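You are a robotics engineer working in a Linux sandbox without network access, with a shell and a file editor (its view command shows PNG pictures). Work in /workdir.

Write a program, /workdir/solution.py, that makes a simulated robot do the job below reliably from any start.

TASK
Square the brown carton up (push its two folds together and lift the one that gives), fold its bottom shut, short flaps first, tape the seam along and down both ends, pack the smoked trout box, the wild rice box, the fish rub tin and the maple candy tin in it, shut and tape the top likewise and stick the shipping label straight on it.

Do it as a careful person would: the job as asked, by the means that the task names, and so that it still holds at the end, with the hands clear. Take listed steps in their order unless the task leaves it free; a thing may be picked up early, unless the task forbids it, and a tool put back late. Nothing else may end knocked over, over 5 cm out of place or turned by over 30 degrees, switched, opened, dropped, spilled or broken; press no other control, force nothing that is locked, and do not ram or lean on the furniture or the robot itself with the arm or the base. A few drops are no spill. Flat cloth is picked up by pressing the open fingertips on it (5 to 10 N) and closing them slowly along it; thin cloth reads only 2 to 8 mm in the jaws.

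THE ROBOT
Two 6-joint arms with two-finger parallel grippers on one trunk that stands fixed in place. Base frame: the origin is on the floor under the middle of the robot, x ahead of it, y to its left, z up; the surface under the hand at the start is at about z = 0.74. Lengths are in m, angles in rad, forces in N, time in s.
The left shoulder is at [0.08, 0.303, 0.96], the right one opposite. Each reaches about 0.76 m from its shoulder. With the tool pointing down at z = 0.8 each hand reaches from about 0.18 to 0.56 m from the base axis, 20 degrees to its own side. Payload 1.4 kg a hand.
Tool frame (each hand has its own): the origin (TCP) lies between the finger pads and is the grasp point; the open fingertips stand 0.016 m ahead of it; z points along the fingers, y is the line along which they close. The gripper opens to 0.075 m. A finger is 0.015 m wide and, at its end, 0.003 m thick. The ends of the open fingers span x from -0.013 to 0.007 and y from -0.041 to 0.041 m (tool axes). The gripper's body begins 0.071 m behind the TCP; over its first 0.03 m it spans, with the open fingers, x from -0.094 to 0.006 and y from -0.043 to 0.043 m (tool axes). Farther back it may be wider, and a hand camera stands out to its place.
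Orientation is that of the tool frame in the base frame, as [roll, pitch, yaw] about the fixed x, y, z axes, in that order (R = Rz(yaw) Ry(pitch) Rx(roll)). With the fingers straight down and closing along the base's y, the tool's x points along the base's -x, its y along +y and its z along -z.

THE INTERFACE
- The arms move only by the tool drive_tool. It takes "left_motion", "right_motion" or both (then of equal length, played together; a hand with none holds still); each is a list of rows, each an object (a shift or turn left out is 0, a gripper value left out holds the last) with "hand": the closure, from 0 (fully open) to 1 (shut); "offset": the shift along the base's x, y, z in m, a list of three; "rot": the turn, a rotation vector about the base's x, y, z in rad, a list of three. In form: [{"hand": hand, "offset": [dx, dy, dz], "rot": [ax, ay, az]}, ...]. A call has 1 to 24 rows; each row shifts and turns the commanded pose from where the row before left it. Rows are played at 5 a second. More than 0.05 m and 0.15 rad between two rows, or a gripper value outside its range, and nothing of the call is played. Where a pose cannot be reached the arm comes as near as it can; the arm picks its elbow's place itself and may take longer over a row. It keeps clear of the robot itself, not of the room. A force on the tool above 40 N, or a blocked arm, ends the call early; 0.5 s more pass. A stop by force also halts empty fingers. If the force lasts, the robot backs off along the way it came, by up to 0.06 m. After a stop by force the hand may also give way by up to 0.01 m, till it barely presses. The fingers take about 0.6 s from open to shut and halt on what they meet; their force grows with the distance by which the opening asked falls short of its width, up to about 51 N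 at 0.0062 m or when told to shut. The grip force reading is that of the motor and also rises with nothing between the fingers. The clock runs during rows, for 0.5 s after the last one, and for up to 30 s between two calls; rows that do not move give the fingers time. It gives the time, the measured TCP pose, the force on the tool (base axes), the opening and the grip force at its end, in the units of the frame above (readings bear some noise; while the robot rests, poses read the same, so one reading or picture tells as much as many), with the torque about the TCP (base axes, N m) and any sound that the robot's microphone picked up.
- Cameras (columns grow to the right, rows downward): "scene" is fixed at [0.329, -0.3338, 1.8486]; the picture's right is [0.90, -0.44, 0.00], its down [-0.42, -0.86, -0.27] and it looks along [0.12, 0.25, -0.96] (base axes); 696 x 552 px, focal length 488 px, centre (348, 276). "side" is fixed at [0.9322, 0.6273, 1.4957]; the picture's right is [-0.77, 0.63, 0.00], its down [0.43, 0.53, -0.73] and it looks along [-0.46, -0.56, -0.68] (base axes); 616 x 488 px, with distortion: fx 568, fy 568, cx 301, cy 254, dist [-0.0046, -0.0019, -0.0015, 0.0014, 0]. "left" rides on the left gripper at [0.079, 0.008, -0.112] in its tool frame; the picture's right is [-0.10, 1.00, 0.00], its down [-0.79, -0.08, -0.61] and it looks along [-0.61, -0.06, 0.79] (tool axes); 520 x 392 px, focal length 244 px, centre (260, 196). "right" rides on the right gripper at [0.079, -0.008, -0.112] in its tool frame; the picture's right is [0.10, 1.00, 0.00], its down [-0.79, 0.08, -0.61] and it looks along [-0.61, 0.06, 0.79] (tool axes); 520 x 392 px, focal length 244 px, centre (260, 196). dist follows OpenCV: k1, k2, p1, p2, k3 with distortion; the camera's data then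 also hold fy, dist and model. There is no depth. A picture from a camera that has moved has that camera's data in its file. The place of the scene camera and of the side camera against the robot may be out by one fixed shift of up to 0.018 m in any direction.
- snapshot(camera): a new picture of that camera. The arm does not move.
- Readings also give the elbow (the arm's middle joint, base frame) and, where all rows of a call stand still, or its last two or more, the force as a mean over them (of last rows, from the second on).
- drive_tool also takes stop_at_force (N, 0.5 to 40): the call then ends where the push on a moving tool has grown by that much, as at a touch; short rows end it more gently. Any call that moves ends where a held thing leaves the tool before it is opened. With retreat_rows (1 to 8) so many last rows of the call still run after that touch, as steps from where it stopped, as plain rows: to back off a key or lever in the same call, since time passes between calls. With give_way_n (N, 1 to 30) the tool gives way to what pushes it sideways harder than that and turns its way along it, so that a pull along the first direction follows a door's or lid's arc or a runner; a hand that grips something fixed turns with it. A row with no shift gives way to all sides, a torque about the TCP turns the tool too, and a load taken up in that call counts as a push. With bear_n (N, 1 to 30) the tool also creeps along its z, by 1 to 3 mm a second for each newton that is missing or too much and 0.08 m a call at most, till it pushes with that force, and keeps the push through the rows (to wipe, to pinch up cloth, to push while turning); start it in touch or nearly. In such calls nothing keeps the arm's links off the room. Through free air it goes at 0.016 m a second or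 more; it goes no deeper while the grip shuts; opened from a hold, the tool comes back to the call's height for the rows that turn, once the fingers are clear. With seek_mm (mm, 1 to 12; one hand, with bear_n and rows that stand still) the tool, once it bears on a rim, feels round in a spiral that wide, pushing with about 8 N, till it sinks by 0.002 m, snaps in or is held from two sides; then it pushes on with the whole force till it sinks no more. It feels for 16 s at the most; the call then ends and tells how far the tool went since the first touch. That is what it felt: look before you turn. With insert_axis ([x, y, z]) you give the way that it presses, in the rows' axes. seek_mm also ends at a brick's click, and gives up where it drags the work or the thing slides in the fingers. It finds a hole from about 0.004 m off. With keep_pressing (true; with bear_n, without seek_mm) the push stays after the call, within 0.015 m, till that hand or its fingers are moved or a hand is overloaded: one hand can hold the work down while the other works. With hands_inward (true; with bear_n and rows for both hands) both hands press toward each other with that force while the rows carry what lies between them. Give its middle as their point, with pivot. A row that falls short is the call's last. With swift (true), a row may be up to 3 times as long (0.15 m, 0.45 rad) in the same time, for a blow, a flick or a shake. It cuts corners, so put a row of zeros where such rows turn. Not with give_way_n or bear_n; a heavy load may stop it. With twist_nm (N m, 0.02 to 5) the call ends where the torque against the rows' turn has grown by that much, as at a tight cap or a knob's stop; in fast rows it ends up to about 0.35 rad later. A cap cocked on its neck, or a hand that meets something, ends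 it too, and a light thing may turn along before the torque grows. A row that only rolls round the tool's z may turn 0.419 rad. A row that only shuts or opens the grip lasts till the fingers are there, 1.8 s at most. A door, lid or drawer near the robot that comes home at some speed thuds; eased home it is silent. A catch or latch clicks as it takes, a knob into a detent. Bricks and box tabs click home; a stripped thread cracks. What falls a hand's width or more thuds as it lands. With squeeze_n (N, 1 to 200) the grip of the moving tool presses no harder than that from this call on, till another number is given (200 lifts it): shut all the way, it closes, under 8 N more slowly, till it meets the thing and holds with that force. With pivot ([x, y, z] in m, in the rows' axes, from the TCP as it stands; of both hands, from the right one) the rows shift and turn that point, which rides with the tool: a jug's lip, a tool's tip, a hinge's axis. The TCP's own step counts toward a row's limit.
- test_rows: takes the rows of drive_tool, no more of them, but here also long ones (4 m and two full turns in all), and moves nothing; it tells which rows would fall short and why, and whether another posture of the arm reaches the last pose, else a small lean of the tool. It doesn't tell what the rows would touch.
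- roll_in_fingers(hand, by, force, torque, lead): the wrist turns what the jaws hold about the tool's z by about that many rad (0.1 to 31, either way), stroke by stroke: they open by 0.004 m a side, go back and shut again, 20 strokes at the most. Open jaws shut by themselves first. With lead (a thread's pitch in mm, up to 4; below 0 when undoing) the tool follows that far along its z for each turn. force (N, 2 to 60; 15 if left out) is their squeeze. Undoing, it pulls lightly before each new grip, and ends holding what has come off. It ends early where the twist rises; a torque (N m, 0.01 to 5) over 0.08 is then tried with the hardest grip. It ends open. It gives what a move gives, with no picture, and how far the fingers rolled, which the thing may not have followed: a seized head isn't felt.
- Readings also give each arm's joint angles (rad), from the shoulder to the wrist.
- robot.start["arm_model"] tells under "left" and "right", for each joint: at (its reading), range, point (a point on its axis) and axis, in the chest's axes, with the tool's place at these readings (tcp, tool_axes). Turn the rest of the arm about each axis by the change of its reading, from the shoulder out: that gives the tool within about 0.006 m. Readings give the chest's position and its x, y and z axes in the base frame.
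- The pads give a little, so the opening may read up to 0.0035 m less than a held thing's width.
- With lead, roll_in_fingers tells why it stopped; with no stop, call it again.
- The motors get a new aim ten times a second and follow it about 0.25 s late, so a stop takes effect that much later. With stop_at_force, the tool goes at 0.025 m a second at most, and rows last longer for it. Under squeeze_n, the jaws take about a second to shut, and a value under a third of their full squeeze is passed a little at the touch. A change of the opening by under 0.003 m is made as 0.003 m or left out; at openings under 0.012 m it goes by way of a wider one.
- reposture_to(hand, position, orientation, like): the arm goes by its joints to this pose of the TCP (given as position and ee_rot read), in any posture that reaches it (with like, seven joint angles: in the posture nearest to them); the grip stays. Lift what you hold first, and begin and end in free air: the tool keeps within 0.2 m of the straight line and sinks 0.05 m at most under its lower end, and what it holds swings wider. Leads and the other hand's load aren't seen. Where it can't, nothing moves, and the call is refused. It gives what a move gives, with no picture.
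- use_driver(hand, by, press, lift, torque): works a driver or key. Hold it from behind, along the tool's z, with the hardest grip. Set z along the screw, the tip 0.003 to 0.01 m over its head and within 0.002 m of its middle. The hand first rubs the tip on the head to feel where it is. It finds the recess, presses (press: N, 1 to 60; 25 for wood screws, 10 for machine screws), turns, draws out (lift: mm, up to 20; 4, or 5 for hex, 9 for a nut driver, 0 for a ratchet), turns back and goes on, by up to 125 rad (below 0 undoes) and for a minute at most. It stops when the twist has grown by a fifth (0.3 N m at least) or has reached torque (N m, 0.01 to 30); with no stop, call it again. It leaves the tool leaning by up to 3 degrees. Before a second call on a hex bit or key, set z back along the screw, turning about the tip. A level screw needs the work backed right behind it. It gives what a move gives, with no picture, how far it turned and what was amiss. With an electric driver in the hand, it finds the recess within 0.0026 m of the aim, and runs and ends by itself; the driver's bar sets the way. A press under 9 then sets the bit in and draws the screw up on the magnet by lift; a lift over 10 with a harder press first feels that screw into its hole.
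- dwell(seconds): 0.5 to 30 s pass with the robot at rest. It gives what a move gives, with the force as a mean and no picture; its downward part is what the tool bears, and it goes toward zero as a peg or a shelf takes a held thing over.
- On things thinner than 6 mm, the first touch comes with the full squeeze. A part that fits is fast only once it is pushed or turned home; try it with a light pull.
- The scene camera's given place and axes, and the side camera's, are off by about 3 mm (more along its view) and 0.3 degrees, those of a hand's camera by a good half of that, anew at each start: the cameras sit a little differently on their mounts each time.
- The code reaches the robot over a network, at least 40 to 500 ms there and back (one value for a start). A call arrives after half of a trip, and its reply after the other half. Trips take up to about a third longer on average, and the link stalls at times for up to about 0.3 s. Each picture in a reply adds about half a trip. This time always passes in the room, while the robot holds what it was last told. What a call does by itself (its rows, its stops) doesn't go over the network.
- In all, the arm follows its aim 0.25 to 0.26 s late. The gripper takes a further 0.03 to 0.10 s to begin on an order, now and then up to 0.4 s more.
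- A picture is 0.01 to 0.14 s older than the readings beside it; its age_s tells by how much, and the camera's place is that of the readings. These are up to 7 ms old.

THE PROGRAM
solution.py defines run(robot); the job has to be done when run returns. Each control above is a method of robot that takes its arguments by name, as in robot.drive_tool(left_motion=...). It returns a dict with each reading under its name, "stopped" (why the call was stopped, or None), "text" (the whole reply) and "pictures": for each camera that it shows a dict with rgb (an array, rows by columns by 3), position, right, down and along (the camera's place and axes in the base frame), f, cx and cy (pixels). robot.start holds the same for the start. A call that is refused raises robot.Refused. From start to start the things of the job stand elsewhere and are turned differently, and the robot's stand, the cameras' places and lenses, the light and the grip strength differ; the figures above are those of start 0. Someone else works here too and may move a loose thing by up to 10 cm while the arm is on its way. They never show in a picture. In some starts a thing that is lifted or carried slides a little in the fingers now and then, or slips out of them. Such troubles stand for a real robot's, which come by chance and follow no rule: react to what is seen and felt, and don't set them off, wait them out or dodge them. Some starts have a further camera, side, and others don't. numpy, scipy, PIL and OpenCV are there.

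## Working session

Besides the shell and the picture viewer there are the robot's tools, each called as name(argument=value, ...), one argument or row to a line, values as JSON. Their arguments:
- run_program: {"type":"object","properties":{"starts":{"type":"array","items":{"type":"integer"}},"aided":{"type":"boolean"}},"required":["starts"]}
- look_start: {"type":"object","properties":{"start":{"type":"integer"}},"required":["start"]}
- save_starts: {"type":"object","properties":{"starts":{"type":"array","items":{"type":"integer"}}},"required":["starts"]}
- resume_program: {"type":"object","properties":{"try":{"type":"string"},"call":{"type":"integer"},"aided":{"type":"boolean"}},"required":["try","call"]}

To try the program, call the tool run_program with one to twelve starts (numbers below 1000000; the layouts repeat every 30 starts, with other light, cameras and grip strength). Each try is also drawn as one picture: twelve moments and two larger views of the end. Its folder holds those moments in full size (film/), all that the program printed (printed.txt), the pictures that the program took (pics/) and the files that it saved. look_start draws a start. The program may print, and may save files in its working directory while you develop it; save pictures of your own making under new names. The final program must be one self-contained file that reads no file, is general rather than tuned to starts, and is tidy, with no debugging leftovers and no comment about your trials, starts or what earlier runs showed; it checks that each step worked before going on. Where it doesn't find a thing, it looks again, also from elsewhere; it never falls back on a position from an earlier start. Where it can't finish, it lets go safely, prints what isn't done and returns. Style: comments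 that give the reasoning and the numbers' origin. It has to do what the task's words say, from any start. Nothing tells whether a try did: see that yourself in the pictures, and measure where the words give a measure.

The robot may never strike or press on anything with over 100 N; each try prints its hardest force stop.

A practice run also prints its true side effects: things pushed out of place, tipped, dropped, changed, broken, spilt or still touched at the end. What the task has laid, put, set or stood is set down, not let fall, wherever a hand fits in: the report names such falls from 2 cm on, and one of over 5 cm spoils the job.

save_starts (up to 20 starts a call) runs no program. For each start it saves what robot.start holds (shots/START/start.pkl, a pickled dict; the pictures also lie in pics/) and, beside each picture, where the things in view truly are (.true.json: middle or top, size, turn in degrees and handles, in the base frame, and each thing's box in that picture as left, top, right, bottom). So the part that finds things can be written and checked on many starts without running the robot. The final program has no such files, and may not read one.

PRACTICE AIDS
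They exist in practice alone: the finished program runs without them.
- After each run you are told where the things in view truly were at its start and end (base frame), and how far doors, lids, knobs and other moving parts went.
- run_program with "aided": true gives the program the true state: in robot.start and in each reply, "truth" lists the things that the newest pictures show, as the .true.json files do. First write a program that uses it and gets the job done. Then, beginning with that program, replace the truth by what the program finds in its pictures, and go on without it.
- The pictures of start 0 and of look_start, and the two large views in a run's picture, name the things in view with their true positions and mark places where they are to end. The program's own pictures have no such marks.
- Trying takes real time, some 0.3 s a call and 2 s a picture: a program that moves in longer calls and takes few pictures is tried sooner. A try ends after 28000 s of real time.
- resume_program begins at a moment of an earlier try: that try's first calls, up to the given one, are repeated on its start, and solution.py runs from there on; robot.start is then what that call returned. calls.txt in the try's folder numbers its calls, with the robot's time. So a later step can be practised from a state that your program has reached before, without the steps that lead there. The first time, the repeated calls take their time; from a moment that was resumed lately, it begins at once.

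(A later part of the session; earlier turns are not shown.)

```bash
cd /workdir; cat parts/40* parts/45*
```

```text
# ---------------------------------------------------------------- finding things

# Where a thing is: its reference point on the table and its heading.
Place = namedtuple("Place", "p heading")
Good = namedtuple("Good", "name colour length width height")
TROUT = Good("smoked trout box", "red", 0.12, 0.052, 0.028)
RICE = Good("wild rice box", "green", 0.10, 0.05, 0.036)
FISH_RUB = Good("fish rub tin", "yellow", 0.053, 0.053, 0.039)
MAPLE = Good("maple candy tin", "blue", 0.053, 0.053, 0.039)
GOODS = (TROUT, RICE, FISH_RUB, MAPLE)

# The carton: half its length and width, the height of its walls, the depth of its flaps.
HALF_L, HALF_W, WALL, FLAP = 0.11, 0.08, 0.101, 0.08
FLAT_HALF = (WALL / 2 + FLAP, HALF_L + HALF_W)

# The gun lying on its side, from its handle's middle, with x towards the roller.
GUN_AXIS = TABLE + 0.029
ROLL, ROLLER = vec(0.131, 0.027, 0), vec(0.238, -0.033, 0)
LABEL_HEIGHT = TABLE + 0.075


def log_colours(view, blur=1.0):
    """Logarithms turn a change of light into a mere offset. The 8 calms the grain in the dark."""
    return np.log(cv2.GaussianBlur(view.rgb.astype(np.float32), (0, 0), blur) + 8)


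def table_samples(view, logs):
    """The colours at points spread over the table, without the black fingers and deep shadows."""
    x, y = np.meshgrid(np.linspace(0.33, 0.75, 40), np.linspace(-0.62, 0.62, 100))
    samples = sample(logs, view.project(np.stack([x, y, 0 * x + TABLE], -1))).reshape(-1, 3)
    return samples[samples.mean(1) > math.log(50)]


def blueness(logs):
    return logs[..., 2] - logs[..., 0]


def table_colour(views):
    """The table's colour in one camera: it fills over half of its own area, and is bluer than what lies on it."""
    samples = np.vstack([table_samples(view, log_colours(view)) for view in views])
    return np.median(samples[np.abs(blueness(samples) - np.percentile(blueness(samples), 75)) < 0.1], 0)


class Colours:
    """A view's colours against the blue table's, which takes out the cast and the exposure."""

    def __init__(self, view):
        logs = log_colours(view, 0.7)
        table = table_samples(view, logs)
        table = table[np.abs(blueness(table) - blueness(view.table_colour)) < 0.1]
        logs -= np.median(table, 0) if len(table) > 50 else view.table_colour
        warm, light = logs[..., 0] - logs[..., 2], logs.mean(-1)
        green = logs[..., 1] - (logs[..., 0] + logs[..., 2]) / 2
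        self.light = light
        # Each bound lies between the two colours that it parts. Grey is at a warmth of 0.25.
        table = (np.abs(warm) < 0.13) & (np.abs(green) < 0.06) & (np.abs(light + 0.15) < 0.45)
        # White print on blue blends to the table's colour, but only in thin lines.
        self.table = cv2.morphologyEx(table.astype(np.uint8), cv2.MORPH_OPEN, np.ones((5, 5), np.uint8)) > 0
        # Glare pales a colour but leaves its hue: red is at 5 degrees, the tape roll 30, the
        # carton 33, yellow 45, green 123 and blue -142. The table has a fullness of 0.22.
        r, g, b = np.moveaxis(np.exp(logs + vec(-0.125, 0, 0.125)), -1, 0)
        hue = np.degrees(np.arctan2(math.sqrt(3) * (g - b), 2 * r - g - b))
        full = 1 - np.minimum(np.minimum(r, g), b) / np.maximum(np.maximum(r, g), b)
        self.blue = (np.abs(hue + 142) < 20) & (full > 0.33)
        self.red = (np.abs(hue) < 17) & (full > 0.35)
        self.green = (np.abs(hue - 120) < 45) & (full > 0.12) & (light > -1.1)
        self.yellow = (np.abs(hue - 50) < 10) & (full > 0.5)
        self.tan = (np.abs(hue - 30) < 10) & (full > 0.28)
        self.orange = self.tan & (full > 0.56)
        self.brown = self.tan & ~self.orange
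        self.white = (light > 0.33) & (warm < 0.48)
        self.dark = (light < -0.1) & (warm > 0.1) & (warm < 0.5) & (np.abs(green) < 0.08)


def sample(image, pixels):
    pixels = pixels.astype(np.float32)
    return cv2.remap(image.astype(np.float32), pixels[..., 0], pixels[..., 1], cv2.INTER_LINEAR)


def block(half_x, half_y, bottom, top):
    return np.array(list(itertools.product((-half_x, half_x), (-half_y, half_y), (bottom, top))))


def drum(radius, bottom, top):
    return np.array([at_height(ahead(a) * radius, z) for a in range(0, 360, 24) for z in (bottom, top)])


def is_tin(good):
    return good.length == good.width


def shape_of(good):
    """A shape is a list of convex solids, each given by its corners."""
    if is_tin(good):
        return [drum(good.width / 2, 0, good.height)]
    return [block(good.length / 2, good.width / 2, 0, good.height)]


GUN_SHAPE = [block(0.066, 0.012, 0.016, 0.042) + X * 0.005, drum(0.055, 0.005, 0.053) + ROLL]
LABEL_SHAPE = [block(0.057, 0.038, LABEL_HEIGHT - TABLE, LABEL_HEIGHT - TABLE)]
FEEDER_PLAN = LABEL_SHAPE + [block(0.06, 0.062, 0, 0) + X * 0.026]
FLAT_SHAPE = [block(*FLAT_HALF, 0.001, 0.01)]


def placed(shape, x, y, heading):
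    R = turn(Z, heading)
    return [solid @ R.T + (x, y, TABLE) for solid in shape]


def put(shape, place):
    return placed(shape, *place.p[:2], place.heading)


def outline(view, solids):
    """The solids' picture: a window of the view, and how much of each pixel in it they cover."""
    pixels = [np.clip(view.project(solid), -2000, 2000) for solid in solids]
    size = view.rgb.shape[1::-1]
    low = np.clip(np.vstack(pixels).min(0) - 1, 0, np.subtract(size, 1)).astype(int)
    high = np.clip(np.vstack(pixels).max(0) + 3, low + 1, size).astype(int)
    mask = np.zeros((high - low)[::-1], np.uint8)
    for corners in pixels:
        cv2.fillConvexPoly(mask, cv2.convexHull(((corners - low) * 16).astype(np.int32)), 255, cv2.LINE_AA, 4)
    return np.s_[low[1]:high[1], low[0]:high[0]], mask * np.float32(1 / 255)


def covered(view, image, solids):
    window, mask = outline(view, solids)
    return float((image[window] * mask).sum())


def share(view, image, solids):
    """The mean of an image over the solids, counting what is outside the view as nothing."""
    whole = max(cv2.contourArea(cv2.convexHull(view.project(solid).astype(np.float32))) for solid in solids)
    return covered(view, image, solids) / max(outline(view, solids)[1].sum(), whole, 1)


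def climb(score, start, steps, halvings=5):
    """Pattern search for a maximum, in ever smaller steps."""
    best, value = np.array(start, float), score(start)
    for size in 0.5 ** np.arange(halvings):
        for _ in range(30):
            before = value
            for step in np.vstack([np.diag(steps), -np.diag(steps)]) * size:
                trial = score(best + step)
                if trial > value:
                    best, value = best + step, trial
            if value == before:
                break
    return best, value


def fit_shape(view, evidence, shape, seed, headings):
    """The place near seed where the shape covers most evidence, tried from several headings."""
    evidence = cv2.GaussianBlur(evidence.astype(np.float32), (0, 0), 1.0)

    def score(pose):
        return covered(view, evidence, placed(shape, *pose))

    starts = sorted(((*seed(heading)[:2], heading) for heading in headings), key=score)[-2:]
    (x, y, heading), _ = max((climb(score, start, (0.008, 0.008, 6)) for start in starts), key=lambda r: r[1])
    return Place(vec(x, y, TABLE), heading)


def blobs(view, mask, z, least, gap=0.012):
    """The middles at height z of a mask's patches on the table, largest first. least is in m2."""
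    pixel = norm(view.p - view.on_plane(view.centre, z)) / view.f
    near = cv2.dilate(mask.astype(np.uint8), np.ones((int(gap / pixel) + 1,) * 2, np.uint8))
    count, labels = cv2.connectedComponents(near)
    points = view.on_plane(np.c_[columns, rows], z)
    inside = (np.abs(points[:, 0] - 0.5) < 0.33) & (np.abs(points[:, 1]) < 0.8)
    points, labels = points[inside], labels[rows, columns][inside]
    areas = np.bincount(labels, (np.linalg.norm(points - view.p, axis=1) / view.f) ** 2, count)
    return [points[labels == k].mean(0) for k in np.argsort(-areas) if areas[k] > least]


def evidence_of(colours, good):
    """The print and the lid's rim count a little; what belongs to other things counts against."""
    return np.where(getattr(colours, good.colour), 1,
                    np.where(colours.table | colours.brown, -1, np.where(colours.dark, 0, 0.6)))


def spot_good(view, good, gun, shapes=None):
    colours = Colours(view)
    own, evidence = getattr(colours, good.colour), evidence_of(colours, good)
    for shape in shapes or [shape_of(good)]:
        headings = [0] if is_tin(good) and not shapes else range(0, 180, 15)
        for middle in blobs(view, own, TABLE + shape[0][:, 2].max() * 0.8, 0.0003)[:5]:
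            place = fit_shape(view, evidence, shape, lambda _: middle, headings)
            solids = put(shape, place)
            if (share(view, own, solids) > 0.15 and share(view, evidence, solids) > 0.5
                    and not (good == MAPLE and belongs_to_gun(view, colours, place, gun))):
                return place
    return None


def postures(good):
    """The good's shape lying flat, on its side and on its end. In the last two its thickness is along y."""
    centred = shape_of(good)[0] - Z * good.height / 2
    return [[centred[:, axes] + Z * tall / 2]
            for axes, tall in (((0, 1, 2), good.height), ((0, 2, 1), good.width), ((1, 2, 0), good.length))]


def posture_of(views, good, near):
    """How tall a good stands, and where. One view alone would not tell."""
    areas = []
    for view in views:
        colours = Colours(view)
        others = np.any([getattr(colours, other.colour) for other in GOODS if other != good], 0)
        areas.append(np.where(others, -1, evidence_of(colours, good)) * (norm(view.p - near) / view.f) ** 2)
    starts = list(itertools.product(*(at + vec(-0.03, 0, 0.03) for at in near[:2]), range(0, 180, 30)))
    fits = []
    for shape in postures(good):
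        def score(pose):
            return sum(covered(view, area, placed(shape, *pose)) for view, area in zip(views, areas))

        fits += [(*climb(score, start, (0.008, 0.008, 6)), shape) for start in sorted(starts, key=score)[-2:]]
    (x, y, heading), _, (solid,) = max(fits, key=lambda fit: fit[1])
    return solid[:, 2].max(), Place(vec(x, y, TABLE), heading)


def belongs_to_gun(view, colours, place, gun):
    """The gun is as blue as the maple tin. But its hub lies in the roll, and its handle is longer."""
    tin, = shape_of(MAPLE)
    inner, outer = put([tin], place), put([tin * (1.7, 1.7, 1)], place)
    local = turn(Z, -gun.heading) @ (place.p - gun.p)
    return (norm(local - ROLL) < 0.06 or abs(local[0]) < 0.08 and abs(local[1]) < 0.025
            or share(view, colours.orange, outer) > 0.12
            or covered(view, colours.blue, outer) > 1.3 * covered(view, colours.blue, inner))


def spot_gun(view):
    """By the blue hub in its roll of tape, and the blue handle beside that."""
    colours = Colours(view)
    evidence = np.where(colours.orange | colours.blue, 1, np.where(colours.table, -1, np.where(colours.brown, 0, 0.3)))
    fits = []
    for middle in blobs(view, colours.blue, TABLE + 0.055, 0.0008, gap=0.002)[:5]:
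        if share(view, colours.tan, placed([drum(0.052, 0.053, 0.053)], *middle[:2], 0)) > 0.2:
            place = fit_shape(view, evidence, GUN_SHAPE, lambda h: middle - turn(Z, h) @ ROLL, range(-180, 180, 6))
            handle, roll, hub = put(GUN_SHAPE + [drum(0.028, 0.055, 0.055) + ROLL], place)
            if (share(view, colours.blue, [handle]) > 0.15 and share(view, colours.table, [handle]) < 0.25
                    and share(view, colours.tan | colours.blue, [roll]) > 0.6
                    and share(view, colours.blue, [hub]) > 0.3):
                fits.append((share(view, evidence, [roll]), place))
    return max(fits, key=lambda fit: fit[0])[1] if fits else None


def spot_label(view):
    """Its heading points along it away from the robot: the end that stands out is the near one."""
    colours = Colours(view)
    for middle in blobs(view, colours.white, LABEL_HEIGHT, 0.003, gap=0.004)[:6]:
        # Close the print, which is thinner than 12 mm.
        size = int(0.012 * view.f / norm(middle - view.p)) // 2 * 2 + 1
        paper = cv2.morphologyEx(colours.white.astype(np.uint8), cv2.MORPH_CLOSE, np.ones((size, size), np.uint8))
        place = fit_shape(view, paper * 2.0 - 1, LABEL_SHAPE, lambda _: middle, range(-90, 90, 15))
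        inner, outer = (put([LABEL_SHAPE[0] * (k, k, 1)], place) for k in (1, 1.4))
        # It is the one white patch of just its size that has the black feeder around it.
        if (share(view, paper, inner) > 0.85 and covered(view, paper, outer) < 1.12 * covered(view, paper, inner)
                and share(view, colours.dark, outer) > 0.12):
            return Place(place.p, wrap(place.heading, 180))
    return None


def table_in_view(colours):
    """The pixels that have the table behind them. The floor around it is as brown as the carton."""
    mask = np.zeros(colours.table.shape, np.uint8)
    patches, count = ndimage.label(colours.table)
    if count:
        sizes = np.bincount(patches[colours.table])
        rows, columns = np.nonzero(sizes[patches] > 0.05 * sizes.max())
        cv2.fillConvexPoly(mask, cv2.convexHull(np.c_[columns, rows].astype(np.int32)), 1)
    return mask > 0


def spot_flat(view):
    """The flat carton's middle, headed so that its short upper panel is on the left."""
    colours = Colours(view)
    card = colours.brown & table_in_view(colours)
    evidence = np.where(colours.table, -1, card)
    solid = cv2.erode(card.astype(np.uint8), np.ones((7, 7), np.uint8)) > 0
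    for middle in blobs(view, solid, TABLE + 0.01, 0.02)[:2]:
        place = fit_shape(view, evidence, FLAT_SHAPE, lambda _: middle, range(-90, 90, 10))
        if share(view, evidence, put(FLAT_SHAPE, place)) > 0.5:
            # The slots between the upper flaps are dark lines 0.03 m to the left of the middle.
            def slots(heading):
                grid = np.array([[(x, y, 0.01) for x in (-0.115, -0.1, -0.085, -0.07, 0.07, 0.085, 0.1, 0.115)]
                                 for y in np.arange(0.02, 0.041, 0.001)])
                lines = sample(colours.light, view.project(placed([grid], *place.p[:2], heading)[0]))
                return (lines - np.median(lines, 0)).mean(1).min()

            return Place(place.p, wrap(min((place.heading, place.heading + 180), key=slots)))
    return None


def lying_tube(slant):
    """Squared up and still lying; slant is the short walls' angle from the table."""
    foot = block(FLAT_HALF[0], HALF_L + 0.002, 0, 0)
    return [np.vstack([foot, foot + turn(X, -slant) @ Y * -2 * HALF_W + Z * 0.004])]


def standing(rim, angles, skew=0.0):
    """The walls up to the rim, and the near, far, right and left flaps, folded in by angles."""
    sides = ((-X, HALF_W, HALF_L), (X, HALF_W, HALF_L), (-Y, HALF_L, HALF_W), (Y, HALF_L, HALF_W))
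    solids = []
    for (out, distance, half), angle in zip(sides, angles):
        hinge = out * (distance + 0.001) + np.outer((-half, half), np.cross(Z, out)) + Z * (rim - TABLE)
        a = math.radians(angle)
        solids.append(np.vstack([hinge, hinge * (1, 1, 0)]))
        solids.append(np.vstack([hinge, hinge + FLAP * (Z * math.cos(a) - out * math.sin(a))]))
    if rim < TABLE + WALL + FLAP / 2:  # upright, it has its bottom
        solids.append(block(HALF_W, HALF_L, 0, 0.008))
    return [solid + np.outer(solid[:, 0], Y) * math.radians(skew) for solid in solids]


def shut(top):
    return [block(HALF_W + 0.002, HALF_L + 0.002, 0, top - TABLE)]


def fit_carton(view, shape, guess, extras=(), spreads=(), reach=0.12):
    """Fit shape(*extras) near the guess. Each extra may stray by about its spread.

    Card in any light counts for the carton and bare table against it; the rest may hide either.
    Returns the place, the extras, and the mean count over the part that is seen against the table.
    """
    colours = Colours(view)
    on_table = table_in_view(colours)
    evidence = cv2.GaussianBlur(np.where(colours.table, -1, colours.tan & on_table).astype(np.float32), (0, 0), 1.0)
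    pixel = norm(view.p - guess.p) / view.f

    def score(x):
        strain = (((x[3:] - np.array(extras)) / spreads) ** 2).sum() if extras else 0
        return covered(view, evidence, placed(shape(*x[3:]), *x[:3])) * pixel ** 2 - 2e-5 * strain

    shifts = np.arange(-reach, reach + 0.001, 0.03)
    starts = [vec(guess.p[0] + dx, guess.p[1] + dy, guess.heading, *extras) for dx in shifts for dy in shifts]
    x, _ = climb(score, max(starts, key=score), (0.012, 0.012, 6, *spreads), halvings=6)
    solids = placed(shape(*x[3:]), *x[:3])
    match = share(view, evidence, solids) / max(share(view, on_table, solids), 0.5)
    return Place(vec(*x[:2], TABLE), x[2]), x[3:], match


def lookout_over(hand, p):
    """A pose, above all that stands on the table, from which the hand's camera sees p."""
    out = at_height(p - shoulder(hand), 0)
    reach = np.clip(norm(out) - 0.08, 0.2, 0.36)
    pitch = math.degrees(math.atan2(norm(out) - reach, 1.0 - TABLE))
    return Way(at_height(shoulder(hand) + unit(out) * reach, 1.0), down(heading_of(out), pitch), 0)


def find(rig, what, spot, hand, near=(), view=None):
    """Look from above; failing that, with the hand's camera, where it was and over its side."""
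    found = spot(view or rig.look())
    others = [vec(x, y * SIDE[hand], TABLE) for x, y in ((0.45, 0.45), (0.3, 0.35), (0.6, 0.3), (0.35, 0.6))]
    for p in [*near, *others]:
        if not found:
            rig.travel(**{hand: rig.arms[hand].swing(lookout_over(hand, p)) + [Way(), Way()]})
            found = spot(rig.look(hand))
    rig.park(hand)
    if not found:
        raise Failed(f"the {what} is nowhere to be seen")
    return found


def still_there(rig, shape, place, camera="scene"):
    """Whatever hides part of a thing, bare table shows in its outline only if it was moved.

    Glare can look like table, so a place at which the thing was then found again is trusted.
    """
    if any(norm(place.p - p) < 0.006 for p in rig.doubted):
        return True
    view = rig.look(camera)
    if share(view, Colours(view).table, put(shape, place)) < 0.12:
        return True
    rig.doubted.append(place.p)
    return False
```

```bash
cd /workdir; cat parts/60* parts/90*
```

```text
# ---------------------------------------------------------------- making room

def survey(rig):
    """Calibrate, and find the things of the job and the free parts of the table."""
    views = calibrate(rig)
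    view = rig.look()
    flat = find(rig, "carton", spot_flat, "left", [FLAT_AT.p], view)
    gun = find(rig, "tape gun", spot_gun, "right", view=view)
    label = find(rig, "shipping label", spot_label, "right", view=view)
    goods = {good: find(rig, good.name, lambda v: spot_good(v, good, gun), "left", view=view) for good in GOODS}
    return Bench(views, flat, gun, label, goods)


def taping_hold(arm, gun):
    """None where the wrist has not the turn for it. Fingers that close a little out of line turn the gun."""
    p, R = gun_hold(gun, True)
    holds = [(p, turn(Z, off) @ R) for off in (0, -4, 4, -8, 8, -12, 12)]
    return next((hold for hold in holds if arm.margin(*hold) > 0.02), None)


def carrying_pitch(arm, *places):
    """The hand's pitch that best reaches the gun at all these places, and the margin that it leaves."""
    margins = {pitch: min(0.15, *(arm.margin(*gun_hold(at, False, pitch)) for at in places))
               for pitch in range(12, 41, 4)}
    return max(margins.items(), key=lambda pair: pair[1])


def drag_gun(rig, bench):
    """Where its handle is out of reach, draw the gun to a better place with the fingertips on its hub."""
    arm, gun = rig.right, bench.gun
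    gaps = bench.gaps(put(shut(TABLE), bench.carton) if bench.carton else put(FLAT_SHAPE, bench.flat))

    def merit(shift):
        place = Place(gun.p + shift, gun.heading)
        spare = min(room(gaps, *place, GUN_DISCS), room(bench.inside, *place, [(*GUN_MASS[:2], 0.02)]))
        return carrying_pitch(arm, place)[1] + 20 * min(spare, 0) - 0.3 * norm(shift)

    shift = max((ahead(angle) * far for angle in range(0, 360, 20) for far in (0.03, 0.05, 0.07, 0.09)), key=merit)
    hub = gun.p + turn(Z, gun.heading) @ ROLL + Z * 0.057
    R = max((arm.leaned(hub, down(yaw)) for yaw in (0, -30, -60, -90)),
            key=lambda R: min(0.12, *(arm.margin(tip_at(p, R), R) for p in (hub, hub + shift))))

    def fingertips(p, push=ZERO):
        return Way(tip_at(p, R), R, 1, push)

    rig.travel(right=arm.swing(arm.raised(hub + Z * 0.16, R, 1)) + [fingertips(hub + Z * 0.03)])
    rig.settle("right")
    # The soft arm has to bring up the gun's friction on the table, which is about half the press.
    press, draw = -10 * Z, 5 * unit(shift)
    rig.move(right=[fingertips(hub), fingertips(hub, press), fingertips(hub, press + draw),
                    fingertips(hub + shift, press + draw), fingertips(hub + shift)], step=0.01)
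    rig.move(right=arm.rise(0.95))


def take_gun(rig, bench, goal=None):
    """Grip the gun and lift it: for taping, or in a way that can also lay it at a goal."""
    arm, reached, pitch = rig.right, True, 0
    for _ in range(6):
        rig.park("right")
        bench.gun = find(rig, "tape gun", spot_gun, "right", [bench.gun.p])
        if goal:
            pitch, _ = carrying_pitch(arm, bench.gun, goal)
            hold = gun_hold(bench.gun, False, pitch)
            if arm.margin(*hold) < (-0.05 if reached else 0.04):  # the limits are not known better than that
                drag_gun(rig, bench)
                continue
        else:
            if not taping_hold(arm, bench.gun) or not (reached or lies_at(bench.gun, bench.stand)):
                move_gun(rig, bench, bench.stand)
            hold = taping_hold(arm, bench.gun)
            if not hold:  # it has been moved again
                continue
        p, R = hold
        rig.travel(right=arm.swing(arm.raised(p + Z * 0.17, R, closure(0.055))) + [arm.raised(p + Z * 0.07, R)])
        rig.settle("right")
        if still_there(rig, GUN_SHAPE, bench.gun, "right") and (reached := rig.reach(right=Way(p, R))):
            rig.move(right=Way(grip=1))
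            if has_gun(rig):
                arm.carry(at_height(bench.gun.p, GUN_AXIS) + turn(Z, bench.gun.heading) @ GUN_MASS, GUN_WEIGHT)
                arm.origin = hold
                rig.move(right=[arm.raised(p + Z * 0.04, R), arm.raised(p + Z * 0.14, R)], step=0.02)
                if has_gun(rig):
                    return pitch
            let_go(rig, "right", 0.055)
        rig.move(right=arm.rise(0.95))
    raise Failed("the tape gun could not be taken")


def has_gun(rig):
    return 0.017 < rig.right.opening < 0.028  # its handle is 0.024 wide, and the pads give


def let_go(rig, hand, opening):
    """Take the weight off the arm first, or it would spring up as the fingers open."""
    arm = rig.arms[hand]
    arm.load, arm.contact, arm.origin = (ZERO, 0.0), FINGERTIPS, None
    rig.move(**{hand: Way(push=ZERO)})
    rig.move(**{hand: Way(grip=closure(opening))})


def set_down(rig, hand, p, R, opening, over=0.14):
    """Lower what the hand holds to the pose p, R, let go and withdraw. Say whether it got there."""
    arm = rig.arms[hand]
    try:
        # A thing that has tilted in the fingers lands early, and rights itself in jolts.
        rig.move(**{hand: [arm.raised(p + Z * over, R), arm.raised(p + Z * 0.03, R)]}, jolts=4)
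        rig.settle(hand)
        if arm.opening > 0.01:
            rig.move(**{hand: Way(p - Z * 0.002, R)}, step=0.012, jolts=2)
    except Stopped:
        if norm(arm.p - p) > 0.05:  # any nearer, it has slid out of the fingers a little and is down already
            raise
    held = arm.opening > 0.01
    let_go(rig, hand, opening)
    rig.move(**{hand: [arm.raised(p + Z * 0.05, R), arm.raised(p + Z * 0.17, R)]})
    return held


def lies_at(place, goal):
    return norm(place.p - goal.p) < 0.02 and abs(wrap(place.heading - goal.heading)) < 8


def move_gun(rig, bench, goal):
    for _ in range(3):
        pitch = take_gun(rig, bench, goal)
        set_down(rig, "right", *gun_hold(goal, False, pitch), 0.055)
        rig.park("right")
        bench.gun = find(rig, "tape gun", spot_gun, "right", [goal.p])
        if lies_at(bench.gun, goal):
            return
    raise Failed("the tape gun could not be laid in its place")


def lay_gun_ready(rig, bench):
    bench.stand = bench.gun_stand(rig.right)
    move_gun(rig, bench, bench.stand)


def look_at_goods(rig, bench):
    rig.park(*SIDE)
    view = rig.look()
    for good, last in bench.goods.items():
        bench.goods[good] = find(rig, good.name, lambda v: spot_good(v, good, bench.gun), "left", [last.p], view)


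def take_good(rig, bench, good, hold):
    """Grip the good where it was last seen and lift it; say whether that worked."""
    arm, place = rig.left, bench.goods[good]
    p, R = tool_on(good, place, hold)
    over = p - R[:, 2] * 0.05 + Z * 0.03
    rig.travel(left=arm.swing(arm.raised(at_height(over, 0.95), R, 0)) + [arm.raised(over, R)])
    rig.settle("left")
    if not still_there(rig, shape_of(good), place, "left"):
        pass
    elif not rig.reach(left=[arm.raised(p - R[:, 2] * 0.02 + Z * 0.015, R), Way(p, R)]):
        arm.barred.append((p, R))
    else:
        rig.move(left=Way(grip=1))
        if has_good(rig, good):
            arm.carry(place.p, 1.0)  # each weighs about 4 oz
            arm.origin = (p, R)
            rig.move(left=[arm.raised(over, R), arm.raised(at_height(over, 0.88), R)], step=0.02)
            if has_good(rig, good):
                return True
        let_go(rig, "left", 0.075)
    rig.move(left=arm.rise(0.95))
    return False


def has_good(rig, good):
    return -0.006 < rig.left.opening - good.width < 0.003


def lay_flat(rig, bench, good):
    """A good that slips from the fingers may land on its side or end. A push at its top tips it back."""
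    arm = rig.left
    for _ in range(3):
        rig.park(*SIDE)
        above = rig.look()
        seen = find(rig, good.name, lambda v: spot_good(v, good, bench.gun, postures(good)), "left",
                    [bench.goods[good].p], above)
        rig.travel(left=arm.swing(lookout_over("left", seen.p)) + [Way(), Way()])
        tall, place = posture_of([above, rig.look("left")], good, seen.p)
        bench.goods[good] = place
        if tall < good.height + 0.005:
            return
        gaps = np.minimum(bench.gaps(bench.solids_of_goods(but=good)), bench.inside)
        lands_on = [(x, 0, good.width / 2) for x in (0.04, tall - 0.01)]
        heading = max(place.heading + 90, place.heading - 90, key=lambda h: room(gaps, place.p, h, lands_on))

        def fingertips(along, over_top):
            p = place.p + ahead(heading) * along + Z * (tall + over_top)
            R = arm.leaned(p + Z * 0.016, down(heading_of(p - shoulder("left"))))
            return Way(tip_at(p, R), R, 1)

        # It is past its balance once the fingertips are over its far lower edge.
        behind, beyond = -good.height / 2 - 0.025, good.height / 2 + 0.02
        rig.move(left=[fingertips(behind, 0.1), fingertips(behind, 0.02)])
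        rig.settle("left")
        rig.move(left=[fingertips(behind, -0.012), fingertips(0, -0.012), fingertips(beyond, -0.007)], step=0.01)
        rig.move(left=arm.rise(0.95))


def set_goods_aside(rig, bench, keep_out):
    """Move each good that is in the way, or that cannot be packed from where it lies."""
    for _ in range(14):
        look_at_goods(rig, bench)
        awkward = [good for good, place in bench.goods.items()
                   if room(keep_out, place.p, place.heading, discs_of(good)) < -0.005
                   or not best_hold(rig.left, bench, good, place, True)]
        if not awkward:
            return
        # The nearest first: a steep hand reaching past them would touch them with its camera.
        awkward.sort(key=lambda good: norm(bench.goods[good].p - shoulder("left")))
        holds = [(good, best_hold(rig.left, bench, good, bench.goods[good], False)) for good in awkward]
        good, hold = next((pair for pair in holds if pair[1]), holds[0])
        if not hold:
            raise Failed(f"the {good.name} is out of reach")
        goal = spot_for(rig.left, bench, good, hold, keep_out)
        if (take_good(rig, bench, good, hold)
                and set_down(rig, "left", *tool_on(good, goal, hold._replace(yaw=0)), 0.075, over=0.1)):
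            bench.goods[good] = goal
        else:
            lay_flat(rig, bench, good)
    raise Failed("the goods could not be set aside")


def clear_table(rig, bench):
    set_goods_aside(rig, bench, np.minimum(gaps_to(footprint(bench.flat_sweep())) - 0.01, GRID[..., 1] - GOODS_FROM_Y))


def at_edges(rig, middle, heading, half, forward_by, up=0.0, push=0.0):
    """Both hands' shut fingers upright at opposite edges. The card is so low that they must brush the table."""
    ways = {}
    for hand, side in SIDE.items():
        out = ahead(heading + 90) * side
        p = middle + ahead(heading) * forward_by + out * half + Z * up
        R = down(heading, 0, -8 * side)
        R = rig.arms[hand].leaned(tip_at(p, R), R)
        ways[hand] = Way(tip_at(p, R, 0.002), R, 1, -out * push - Z * (0 if up else 1.2))
    return ways


def together(*steps):
    return {hand: [ways[hand] for ways in steps] for hand in SIDE}


def slide_flat(rig, start, end, hands):
    """Clamp the flat carton between the fingertips, too lightly to open it, and slide it."""
    half, change = half_between_hands(start, hands) + 0.003, wrap(end.heading - start.heading)
    # The hands' cameras point at the robot, so the fingers keep 0.3 m from it as far as they can.
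    nearest = min(start.p[0] - half * abs(ahead(hands)[1]), end.p[0] - half * abs(ahead(hands + change)[1]))
    forward_by = np.clip(0.3 - nearest, 0, 0.08)

    def fingers(f, gap=0.0, up=0.0, push=0.0):
        return at_edges(rig, start.p + (end.p - start.p) * f, hands + change * f, half + gap, forward_by, up, push)

    above = fingers(0, 0.015, 0.15)
    rig.travel(**{hand: rig.arms[hand].swing(above[hand]) for hand in SIDE})
    rig.move(**fingers(0, 0.015, 0.018))
    rig.settle(*SIDE)
    if still_there(rig, FLAT_SHAPE, start):
        rig.move(**together(fingers(0, 0.012, 0.003), fingers(0, 0.008), fingers(0),
                            fingers(0, push=2), fingers(0, push=4)), step=0.005)
        rig.move(**together(*(fingers(f, push=4) for f in np.linspace(0, 1, 7)[1:])), step=0.012, swivel=0.06)
        rig.move(**together(fingers(1), fingers(1, 0.012, 0.012)), step=0.01)
    rig.travel(**{hand: arm.rise(0.92) for hand, arm in rig.arms.items()})


def place_flat(rig, bench):
    for _ in range(7):
        rig.park(*SIDE)
        bench.flat = find(rig, "carton", spot_flat, "left", [bench.flat.p])
        if norm(bench.flat.p - FLAT_AT.p) < 0.02 and abs(bench.flat.heading) < 5:
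            return
        slide_flat(rig, *bench.flat_moves()[0])
    raise Failed("the flat carton could not be slid into place")


# ---------------------------------------------------------------- the job

STEPS = (("lay the tape gun ready", lay_gun_ready), ("make room", clear_table),
         ("square the carton up", square_up), ("stand it bottom up", stand_up),
         ("fold its bottom shut", shut_bottom), ("tape its bottom", tape_bottom),
         ("turn it upright", turn_over), ("pack the goods", pack),
         ("fold its top shut", shut_top), ("tape its top", tape_top),
         ("stick the label on", stick_label), ("put the tape gun back", put_gun_back))
# These begin with a look at how things stand, so they can be begun again after an arm has stopped.
REPEATABLE = (lay_gun_ready, clear_table, tape_bottom, pack, tape_top, put_gun_back)


def withdraw(rig):
    """Set down what a hand still carries where it was taken, and bring both hands clear."""
    for hand, arm in rig.arms.items():
        try:
            if arm.origin:
                rig.move(**{hand: arm.rise(1.05)})
                set_down(rig, hand, *arm.origin, 0.075)
            else:
                let_go(rig, hand, max(arm.opening, 0.03))
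                rig.move(**{hand: arm.rise(1.05)})
            rig.park(hand)
        except Failed as trouble:
            print(f"The {hand} hand could not be brought clear: {trouble}.")


def perform(step, rig, bench):
    for _ in range(2 if step in REPEATABLE else 0):
        try:
            return step(rig, bench)
        except Stopped as trouble:
            print(f"A step is begun again, because {trouble}.")
            withdraw(rig)
    return step(rig, bench)


def run(robot):
    rig, done = Rig(robot), 0
    try:
        bench = survey(rig)
        for _, step in STEPS:
            perform(step, rig, bench)
            done += 1
        rig.park(*SIDE)
        print("The carton is packed, taped and labelled.")
    except Exception as trouble:  # whatever it was, the hands are not left holding things
        print(f"Stopped because {trouble}. Not done: {'; '.join(name for name, _ in STEPS[done:])}.")
        withdraw(rig)
```

```bash
cd /workdir; cat parts/45* | head -0; cat parts/70* parts/75*
```

```text
# ---------------------------------------------------------------- squaring up

class Box:
    """Points across a carton (away from the robot), along it (to the left) and above a height."""

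    def __init__(self, place, height):
        self.origin, self.heading = at_height(place.p, height), place.heading
        self.across, self.along = ahead(place.heading), ahead(place.heading + 90)

    def at(self, across=0.0, along=0.0, up=0.0):
        return self.origin + self.across * across + self.along * along + Z * up


def open_folds(rig, flat, opening, slack):
    """Push the folds together and swing the right one up and over; say whether the carton opened.

    Flat, the walls are at dead centre, and only a push at the height of the right fold's crease
    has leverage. So that hand has one fingertip on the table and the other, a little open, at the
    crease. The short wall under that fold turns about the end of the long wall that stays down.
    The left hand is a mere stop. It lands with some slack, so as not to come down on the card.
    """
    box, H = Box(flat._replace(p=flat.p + ahead(flat.heading + 90) * slack), TABLE), turn(Z, flat.heading)
    left_R, right_R, bear = H @ down(10, 8, -32), H @ down(-10, 8, 25), -2 * Z
    crease = (opening + 0.006) * math.sin(math.radians(25))

    def stop(back=0.0, up=0.0, push=0.0):
        return Way(tip_at(box.at(0, FLAT_HALF[1] + 0.003 + back, up), left_R, 0.002), left_R, 1,
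                   ZERO if up else bear - box.along * push)

    def lifter(angle, radius, push=0.0, lift=0.0, up=0.0):
        p = box.at(0, HALF_W - HALF_L, crease + up) - turn(box.across, -angle) @ box.along * radius
        return Way(tip_at(p, right_R, 0.002, opening / 2 + 0.003), right_R, closure(opening),
                   box.along * push + Z * lift)

    def stop_holds():
        return rig.left.lag() @ box.along > -0.015

    rig.travel(left=rig.left.swing(stop(0.014, 0.14)), right=rig.right.swing(lifter(0, 0.175 + slack, up=0.14)))
    rig.move(left=stop(0.008, 0.018), right=lifter(0, 0.172 + slack, up=0.018))
    rig.settle(*SIDE)
    opened = False
    if still_there(rig, FLAT_SHAPE, flat):
        # A leaning fingertip judders when it slides on the table. So both close in above it, and
        # the right one brings the carton up to the left one.
        rig.move(left=[stop(0.003, 0.004), stop(0.001, 0.001),
                       stop(0.001), stop(0.001),
                       stop(0.001, push=1), stop(push=6)],
                 right=[lifter(0, 0.167 + slack, up=0.004), lifter(0, 0.163 + slack, up=0.001),
                        lifter(0, 0.161, 0, -1), lifter(0, 0.159, 1, -1),
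                        lifter(0, 0.159, 3, -1), lifter(0, 0.161, 6, -1)], step=0.004)
        for angle, push in ((6, 8), (7, 13), (7, 20), (15, 9), (35, 7), (50, 6)):
            if stop_holds() and (push < 20 or rig.right.lag()[2] < 0.006):  # no harder, once the fold rises
                radius = 0.161 if angle < 40 else 0.158
                rig.move(left=stop(push=push), right=lifter(angle, radius, push, 0.6 + 0.06 * push), step=0.01)
        # Tilted as one plate, it would hold the hands 0.04 m farther apart.
        opened = stop_holds() and (rig.left.lag() - rig.right.lag()) @ box.along < 0.012
        if not opened:
            rig.move(left=[stop(push=3), stop(up=0.015 * (not stop_holds()))],
                     right=[lifter(10, 0.165, 2), lifter(0, 0.175, up=0.005)], step=0.015)
    if opened:
        for angle, radius, push in ((60, 0.155, 5), (80, 0.15, 3.5), (100, 0.148, 3)):
            rig.move(left=stop(push=push), right=lifter(angle, radius, push, 0.5), step=0.012)
        rig.move(right=lifter(106, 0.15, 3, -3), step=0.01)
    rig.move(left=[stop(0.012, 0.004 if opened else 0.02), stop(0.05, 0.06), stop(0.14, 0.18)])
    if opened:
        # A crease keeps 0.6 of the angle it is held at, so go on to the walls' limit of 135.
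        rig.move(right=[lifter(angle, 0.155, 2.5, -4) for angle in (120, 133)], step=0.012, hold=28)
        rig.move(right=[lifter(120, 0.158, 1.5, -2), lifter(105, 0.16, 1, -1), lifter(90, 0.16), lifter(75, 0.162),
                        lifter(60, 0.2), lifter(60, 0.24)], step=0.015)
    rig.move(right=rig.right.rise(0.97))
    return opened


def see_lying(rig, guess):
    """The opened carton's place and the slant of its short walls; no place if it fell flat again.

    A third of it may be seen against the floor, where card cannot be told from the boards.
    """
    rig.park(*SIDE)
    place, (slant,), match = fit_carton(rig.look(), lying_tube, guess, (80,), (12,))
    return place if match > 0.5 and 60 < slant < 102 else None, slant


def square_up(rig, bench):
    for opening, slack in ((0.015, 0.003), (0.015, 0.007), (0.010, 0.005), (0.020, 0.003), (0.012, 0.008)):
        place_flat(rig, bench)
        if open_folds(rig, bench.flat, opening, slack):
            middle = bench.flat.p + ahead(bench.flat.heading + 90) * HALF_W  # of the long wall that stayed down
            bench.carton, _ = see_lying(rig, Place(middle, bench.flat.heading))
            if bench.carton:
                return
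    raise Failed("the carton did not open")


def stand_up(rig, bench):
    """Pinch the upper flap at the near end and lift that end, while the far end slides in under it."""
    arm = rig.right

    def hand(foot, heading, tilt, bend, back=0.0):
        """foot is the middle of the lower far edge; the flap is bent up from the table by bend."""
        H = turn(Z, heading)
        hinge = turn(Y, tilt) @ vec(-WALL - FLAP, -0.03, 2 * HALF_W + 0.002)
        R = H @ turn(Y, bend) @ frame(ahead(45), ahead(-45))
        return Way(foot + H @ (hinge - turn(Y, bend) @ X * 0.055) - R[:, 2] * back, R)

    for _ in range(3):
        tube, slant = see_lying(rig, bench.carton)
        if not tube:
            raise Failed("the carton did not stay open")
        start = tube.p + ahead(tube.heading) * FLAT_HALF[0]
        ready = hand(start, tube.heading, 0, 28, 0.06)
        rig.travel(right=arm.swing(Way(ready.p + vec(0, -0.03, 0.09), ready.R, 0)) + [ready])
        rig.settle("right")
        if still_there(rig, lying_tube(slant), tube):
            rig.move(right=hand(start, tube.heading, 0, 28), step=0.015)
            rig.move(right=Way(grip=1))
            if has_card(arm):
                break
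            rig.move(right=[Way(grip=0), ready])
        rig.move(right=arm.rise(1.02))
    else:
        raise Failed("the carton's flap could not be pinched")
    end = STAND_AT.p - X * HALF_W + Y * 0.015
    # Share of the foot's way, tilt, bend and lift. The lift at 68 lets the foot come all the way.
    for f, tilt, bend, up in ((0.1, 12, 40, 0), (0.25, 25, 52, 0), (0.45, 40, 66, 0),
                              (0.7, 55, 78, 0.002), (1, 68, 85, 0.008), (1, 68, 85, 0),
                              (1, 76, 85, -0.001), (1, 84, 86, -0.001), (1, 90, 87, -0.001)):
        foot = start + (end - start) * f + Z * up
        rig.move(right=hand(foot, tube.heading * (1 - f), tilt, bend), step=0.02, swivel=0.08)
    if not has_card(arm):
        raise Failed("the carton's flap slipped out of the fingers")
    rig.move(right=Way(grip=0.5))
    rig.move(right=hand(end, 0, 90, 87, 0.08))
    rig.travel(right=arm.raised(arm.p + vec(0, -0.08, 0.03), arm.R))
    bench.carton = STAND_AT


def has_card(arm):
    return 0.0012 < arm.opening < 0.007


# ---------------------------------------------------------------- folding the flaps

# Heights of the long flaps' hinges: bottom up on its top flaps, and upright on its taped bottom.
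RIM_UPSIDE_DOWN = TABLE + FLAP + WALL + 0.0005
RIM_UPRIGHT = TABLE + WALL + 0.0015
CARD = 0.003


class Flap:
    """A flap and the hand that works it. Angles count from upright, inwards."""

    def __init__(self, box, name, hand, pitch, shift=0.0):
        self.box, self.short = box, name in SIDE
        self.inward = ahead(box.heading + {"left": -90, "right": 90, "near": 0, "far": 180}[name])
        self.axis = np.cross(Z, self.inward)
        if self.short:  # these hinge one thickness lower, to lie under the long ones
            self.hinge, self.R = box.at(up=-CARD) - self.inward * HALF_L, down(box.heading, pitch)
        else:
            self.hinge = box.at(along=shift) - self.inward * HALF_W
            self.R = down(box.heading - 90 * SIDE[hand], pitch)

    def pinch(self, grip, up=0.0, angle=0.0, skew=0.0):
        Q = turn(self.axis, angle)
        return Way(self.hinge + Q @ Z * 0.063 + Z * up, turn(Z, skew) @ Q @ self.R, grip, ZERO)

    def push(self, angle, lean, radius, force=0.0, up=0.0, opening=0.055):
        """The outer finger's pad on the flap. The other finger must be far enough off to let it turn."""
        Q, R = turn(self.axis, angle), turn(self.axis, -lean) @ self.R
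        normal = Q @ self.inward
        pad = self.hinge + Q @ Z * radius - normal * CARD + Z * up
        p = tip_at(pad, R, y=-np.sign(R[:, 1] @ self.inward) * opening / 2)
        if not self.short:
            normal = turn(self.axis, min(angle + 5, 90)) @ self.inward
        return Way(p, R, closure(opening), normal * force)

    def under(self, arm):
        """The flap's angle as the outer finger on it shows it, and that finger's distance from the hinge."""
        p, R = arm.pose()
        pad = p + R @ vec(0, -np.sign(R[:, 1] @ self.inward) * arm.opening / 2, 0.016) - self.hinge
        inward = pad @ self.inward + CARD
        return math.degrees(math.atan2(inward, pad[2])), math.hypot(inward, pad[2])

    def astride(self, up, opening, outside, press=0.0):
        """Astride the wall, the outer pad that far outside the hinge."""
        R = down(self.box.heading, 10)
        p = self.hinge + self.inward * (opening / 2 - outside) + Z * up - self.box.across * 0.018
        return Way(tip_at(p, R), R, closure(opening), -Z * press)


def see_open(rig, guess, rim, angles=(0, 0, 0, 0), least=0.55):
    """The standing carton's place, and its short walls' turn out of square. Angles are as in standing()."""
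    place, extras, match = fit_carton(rig.look(), lambda *e: standing(rim, e[:4], e[4]), guess,
                                      (*angles, 0), (5, 5, 5, 5, 8))
    if match < least:
        raise Failed("the carton does not stand open")
    return place, extras[4]


def see_shut(rig, guess, top):
    place, _, match = fit_carton(rig.look(), lambda: shut(top), guess)
    if match < 0.3:
        raise Failed("the shut carton is not to be seen")
    return place


def carry_by_flaps(rig, bench, rim, goal):
    """Pinch both short flaps and draw the carton to the goal. That squares its walls, too.

    The fingers close in line with the flaps and turn them square afterwards: turned beforehand,
    they would slide along the flaps and swing the long walls round instead.
    """
    def pinches(place, skew, grip, up=0.0):
        box = Box(place, rim)
        return {hand: Flap(box, hand, hand, pitch).pinch(grip, up, skew=skew)
                for hand, pitch in (("left", 30), ("right", 20))}

    for _ in range(3):
        rig.park(*SIDE)
        seen = place, skew = see_open(rig, bench.carton, rim)
        above = pinches(*seen, 0.2, 0.09)
        rig.travel(**{hand: arm.swing(arm.raised(*above[hand][:3])) for hand, arm in rig.arms.items()})
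        rig.move(**pinches(*seen, 0.2, 0.045))
        rig.settle(*SIDE)
        if still_there(rig, standing(rim, (0,) * 4, skew), place):
            rig.move(**pinches(*seen, 0.2), step=0.02)
            rig.move(**pinches(*seen, 1))
            if all(map(has_card, rig.arms.values())):
                over = -0.1 * skew  # the creases spring back by about that much
                rig.move(**pinches(goal, over, 1, 0.003), step=0.015, swivel=0.05)
                rig.move(**pinches(goal, over, 1))
                rig.settle(*SIDE)
                bench.carton = goal
                return
            rig.move(**pinches(*seen, 0.2))
        rig.move(**{hand: arm.rise(rim + 0.15) for hand, arm in rig.arms.items()})
    raise Failed("the short flaps could not be pinched")


# Angle, the hand's lean, the pad's distance from the hinge, and the force that the crease needs.
SHORT_FOLD = ((0, 5, 0.062, 0), (15, 10, 0.062, 1.5), (30, 14, 0.062, 2.5), (45, 18, 0.062, 3), (60, 20, 0.062, 3),
              (75, 20, 0.062, 3), (90, 20, 0.06, 3), (105, 18, 0.058, 3.5), (120, 12, 0.056, 4))


def fold_short_flaps(rig, box):
    """From the pinch of both. Ends with the left hand holding its flap down, astride the near one.

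    A long flap jams on a short one that stands up at all, and a flap springs back to 0.6 of the
    angle it was held at. There is one hand to hold a short flap down, so the other flap is folded
    to 155 degrees, by squeezing it against its wall, and then stays under the rim.
    """
    left, right = Flap(box, "left", "left", 30), Flap(box, "right", "right", 20)

    def back_off(arm, flap, up):
        return [flap.push(100, 15, 0.056), flap.push(80, 15, 0.056), arm.raised(*flap.push(70, 10, 0.058, up=up)[:3])]

    rig.move(left=left.pinch(1, angle=-6), right=right.push(*SHORT_FOLD[0]))
    rig.move(right=[right.push(*row) for row in SHORT_FOLD], step=0.012, hold=8)
    rig.move(right=back_off(rig.right, right, 0.03) + [right.astride(0.045, 0.075, 0.014)], step=0.02)
    rig.settle("right")
    # The fingers narrow on the way down, or the inner one would get past the flap's edge and jam.
    rig.move(right=[right.astride(-0.02, 0.075, 0.016, 3), right.astride(-0.0415, 0.062, 0.013, 3)], step=0.015)
    rig.move(right=[right.astride(-0.0415, opening, outside, 2) for opening, outside
                    in ((0.054, 0.011), (0.044, 0.008), (0.033, 0.005), (0.0235, 0.003))], step=0.005)

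    R = down(box.heading - 90, 55)

    def hold(up, outside, press=0.0, back=0.0):
        p = box.at(-HALF_W - 0.004 - outside + 0.035 / 2, 0.068 + back, up)
        return Way(tip_at(p, R, 0.002), R, closure(0.035), -Z * press)

    rig.move(left=left.push(*SHORT_FOLD[0]))
    rig.move(left=[left.push(*row) for row in (*SHORT_FOLD, (130, 8, 0.056, 4.5))], step=0.012, hold=15)
    rig.move(left=back_off(rig.left, left, 0.07) + [hold(0.1, 0.012, back=0.06)], step=0.025)
    rig.settle("left")
    rig.move(left=[hold(0.045, 0.012), hold(0.02, 0.008), hold(-0.006, 0.004, 4), hold(-0.006, 0, 4)], step=0.012)
    rig.move(right=[right.astride(-0.04, 0.045, 0.008), right.astride(-0.035, 0.07, 0.014),
                    right.astride(0.03, 0.07, 0.014), rig.right.raised(*right.astride(0.1, 0.07, 0.014)[:3])],
             step=0.02)


def see_while_held(rig, bench, rim, near, far):
    """The carton slides a little under each fold. The left arm hides up to half of it."""
    rig.park("right")
    bench.carton, _ = see_open(rig, bench.carton, rim, (near, far, 95, 95), least=0.25)
    return Box(bench.carton, rim)


class LongFlap(Flap):
    """A long crease yields at 0.42 N m, from 35 degrees on. Pressed flat, it rests at 54."""

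    REST = 54
    ANGLES = (0, 8, 15, 25, 40, 60, 75, 90)

    def __init__(self, box, name):
        if name == "far":
            super().__init__(box, name, "right", 50)
            self.hand, self.opening = "right", 0.05
            self.leans, self.forces = (-30, -28, -26, -23, -18, -9, -4, 0), (0, 3.5, 5, 6.3, 7.3, 7.3, 7.3, 9)
        else:  # it needs more at first, while it rubs over the left short flap
            super().__init__(box, name, "left", 45, 0.04)
            self.hand, self.opening = "left", 0.06
            self.leans, self.forces = (5, 8, 10, 14, 22, 25, 25, 25), (0, 4, 7, 9, 9, 8, 8, 10)

    def pad(self, angle, force=0.0, up=0.0):
        return self.push(angle, np.interp(angle, self.ANGLES, self.leans), 0.062, force, up, self.opening)

    def press_over(self, rig, rest, with_counter):
        """Push it flat from the angle at which it rests, and return the angle at which it then rests.

        The push keeps 15 degrees ahead of the flap. With a fixed plan the soft arm would run the
        finger off the edge where the crease is weak, and down to the hinge where it is strong.
        """
        arm, angle, radius, extra, reached = rig.arms[self.hand], rest - 7, 0.062, 0.0, 0.0
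        for _ in range(13):
            goal = max(angle + 15, 8) if angle < 65 else 90
            force = np.interp(goal - max(rest, 0), self.ANGLES, self.forces) * 0.062 / np.clip(radius, 0.05, 0.07)
            rig.move(**with_counter(self.pad(goal, force + extra)), step=0.012)
            angle, radius = self.under(arm)
            if radius > FLAP + 0.002 or angle > min(goal + 40, 100):  # the finger is off the flap
                break
            if goal == 90 and angle > 68:
                rig.move(**{self.hand: Way()}, hold=10)  # a crease takes 2 s to keep its angle
                for way in (self.pad(70, 4), self.pad(50), self.pad(50, up=0.03)):
                    rig.move(**with_counter(way), step=0.015)
                return self.REST
            # Push harder while it lags, and stop that at once when it runs ahead.
            reached, extra = angle, extra if angle < goal + 8 else min(extra, 0)
            extra = np.clip(extra + np.clip((goal - angle) / 8, -1, 1), -1.5, 3.5)
        rig.move(**with_counter(Way(arm.pose()[0], push=ZERO)))
        return max(rest, 0.5 * reached)


def fold_far_flap(rig, box, rest):
    """The right hand pushes it down while the left one keeps the carton from sliding.

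    The push aims a little towards the other hand's hold, so that the pair of forces does not
    turn the carton.
    """
    far = LongFlap(box, "far")

    def with_counter(way):
        push = way.push - box.along * 0.3 * (way.push @ box.across)
        return {"left": Way(push=-4 * Z - 0.8 * at_height(push, 0)), "right": way._replace(push=push)}

    rig.travel(right=rig.right.swing(far.pad(rest - 21, up=0.06)))
    rig.settle("right")
    rig.move(right=[far.pad(rest - 21), far.pad(rest - 4)], step=0.02)
    rest = far.press_over(rig, rest, with_counter)
    rig.move(right=Way(at_height(rig.right.p, box.origin[2] + 0.135)), step=0.02)
    return rest


def fold_near_flap(rig, box, rest):
    """The left hand pushes it down, against the right hand's fingers behind the far wall."""
    near, hook_R = LongFlap(box, "near"), turn(box.along, -22) @ down(box.heading + 90, 45)

    def hook(across, up, push=ZERO):
        return Way(tip_at(box.at(across, -0.02, up), hook_R), hook_R, 1, push)

    def with_counter(way):
        level_part = way.push @ box.across
        aside, counter = -box.along * 0.3 * level_part, 0.85 * level_part + 0.5
        return {"left": way._replace(push=way.push + aside),
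                "right": hook(0.1, -0.015, -counter * (box.across + 0.7 * Z) - 0.3 * aside)}

    rig.travel(right=rig.right.swing(hook(0.08, 0.11)))
    rig.move(right=[hook(0.115, 0.03), hook(0.115, -0.015), hook(0.1, -0.015)], step=0.02)
    if rig.left.p[2] > box.origin[2] + FLAP:  # no longer astride the flap
        rig.move(left=[near.pad(rest - 20, up=0.07), near.pad(rest - 20)], step=0.02)
    rig.move(left=near.pad(rest - 6), step=0.015)
    rest = near.press_over(rig, rest, with_counter)
    rig.move(left=Way(at_height(rig.left.p, box.origin[2] + 0.135)), right=[hook(0.115, 0), hook(0.09, 0.1)], step=0.02)
    return rest


def hold_seam(rig, bench, rim):
    """Press both long flaps flat with the left hand, keep them so, and return the shut top.

    They rest at 54 degrees, 0.03 m apart, and a fingertip goes on each. One that misses its flap
    drops between them, which shows as the hand being off the seam.
    """
    def press(up, force=0.0):
        R = down(box.heading - 90, 40)
        return Way(tip_at(box.at(aside, 0.065, up), R, 0.002), R, closure(0.058), -Z * force)

    for aside in (0.004, 0.009, -0.002):  # the pressing arm falls short by 4 mm
        box = see_while_held(rig, bench, rim, LongFlap.REST, LongFlap.REST)
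        rig.move(left=[press(0.11), press(0.075)])
        rig.settle("left")
        rig.move(left=[press(0.04), press(0.025, 8), press(0.012, 14), press(CARD, 18)], step=0.01, hold=3)
        bench.carton = see_shut(rig, bench.carton, rim + CARD)
        top = Box(bench.carton, rim + CARD)
        if rig.left.lag()[2] < 0.013 and abs((rig.left.pose()[0] - top.origin) @ top.across) < 0.015:
            return top
        rig.move(left=[press(0.025, 8), press(0.05), press(0.135)], step=0.015)
    raise Failed("the long flaps did not lie flat")


def fold_shut(rig, bench, rim):
    carry_by_flaps(rig, bench, rim, SHUT_AT)
    fold_short_flaps(rig, Box(bench.carton, rim))
    near, far = 0, -4
    for _ in range(5):
        box = see_while_held(rig, bench, rim, near, far)
        if far != LongFlap.REST:
            far = fold_far_flap(rig, box, far)
        else:
            near = fold_near_flap(rig, box, near)
        if near == LongFlap.REST:
            return
    raise Failed("a long flap could not be folded")
```

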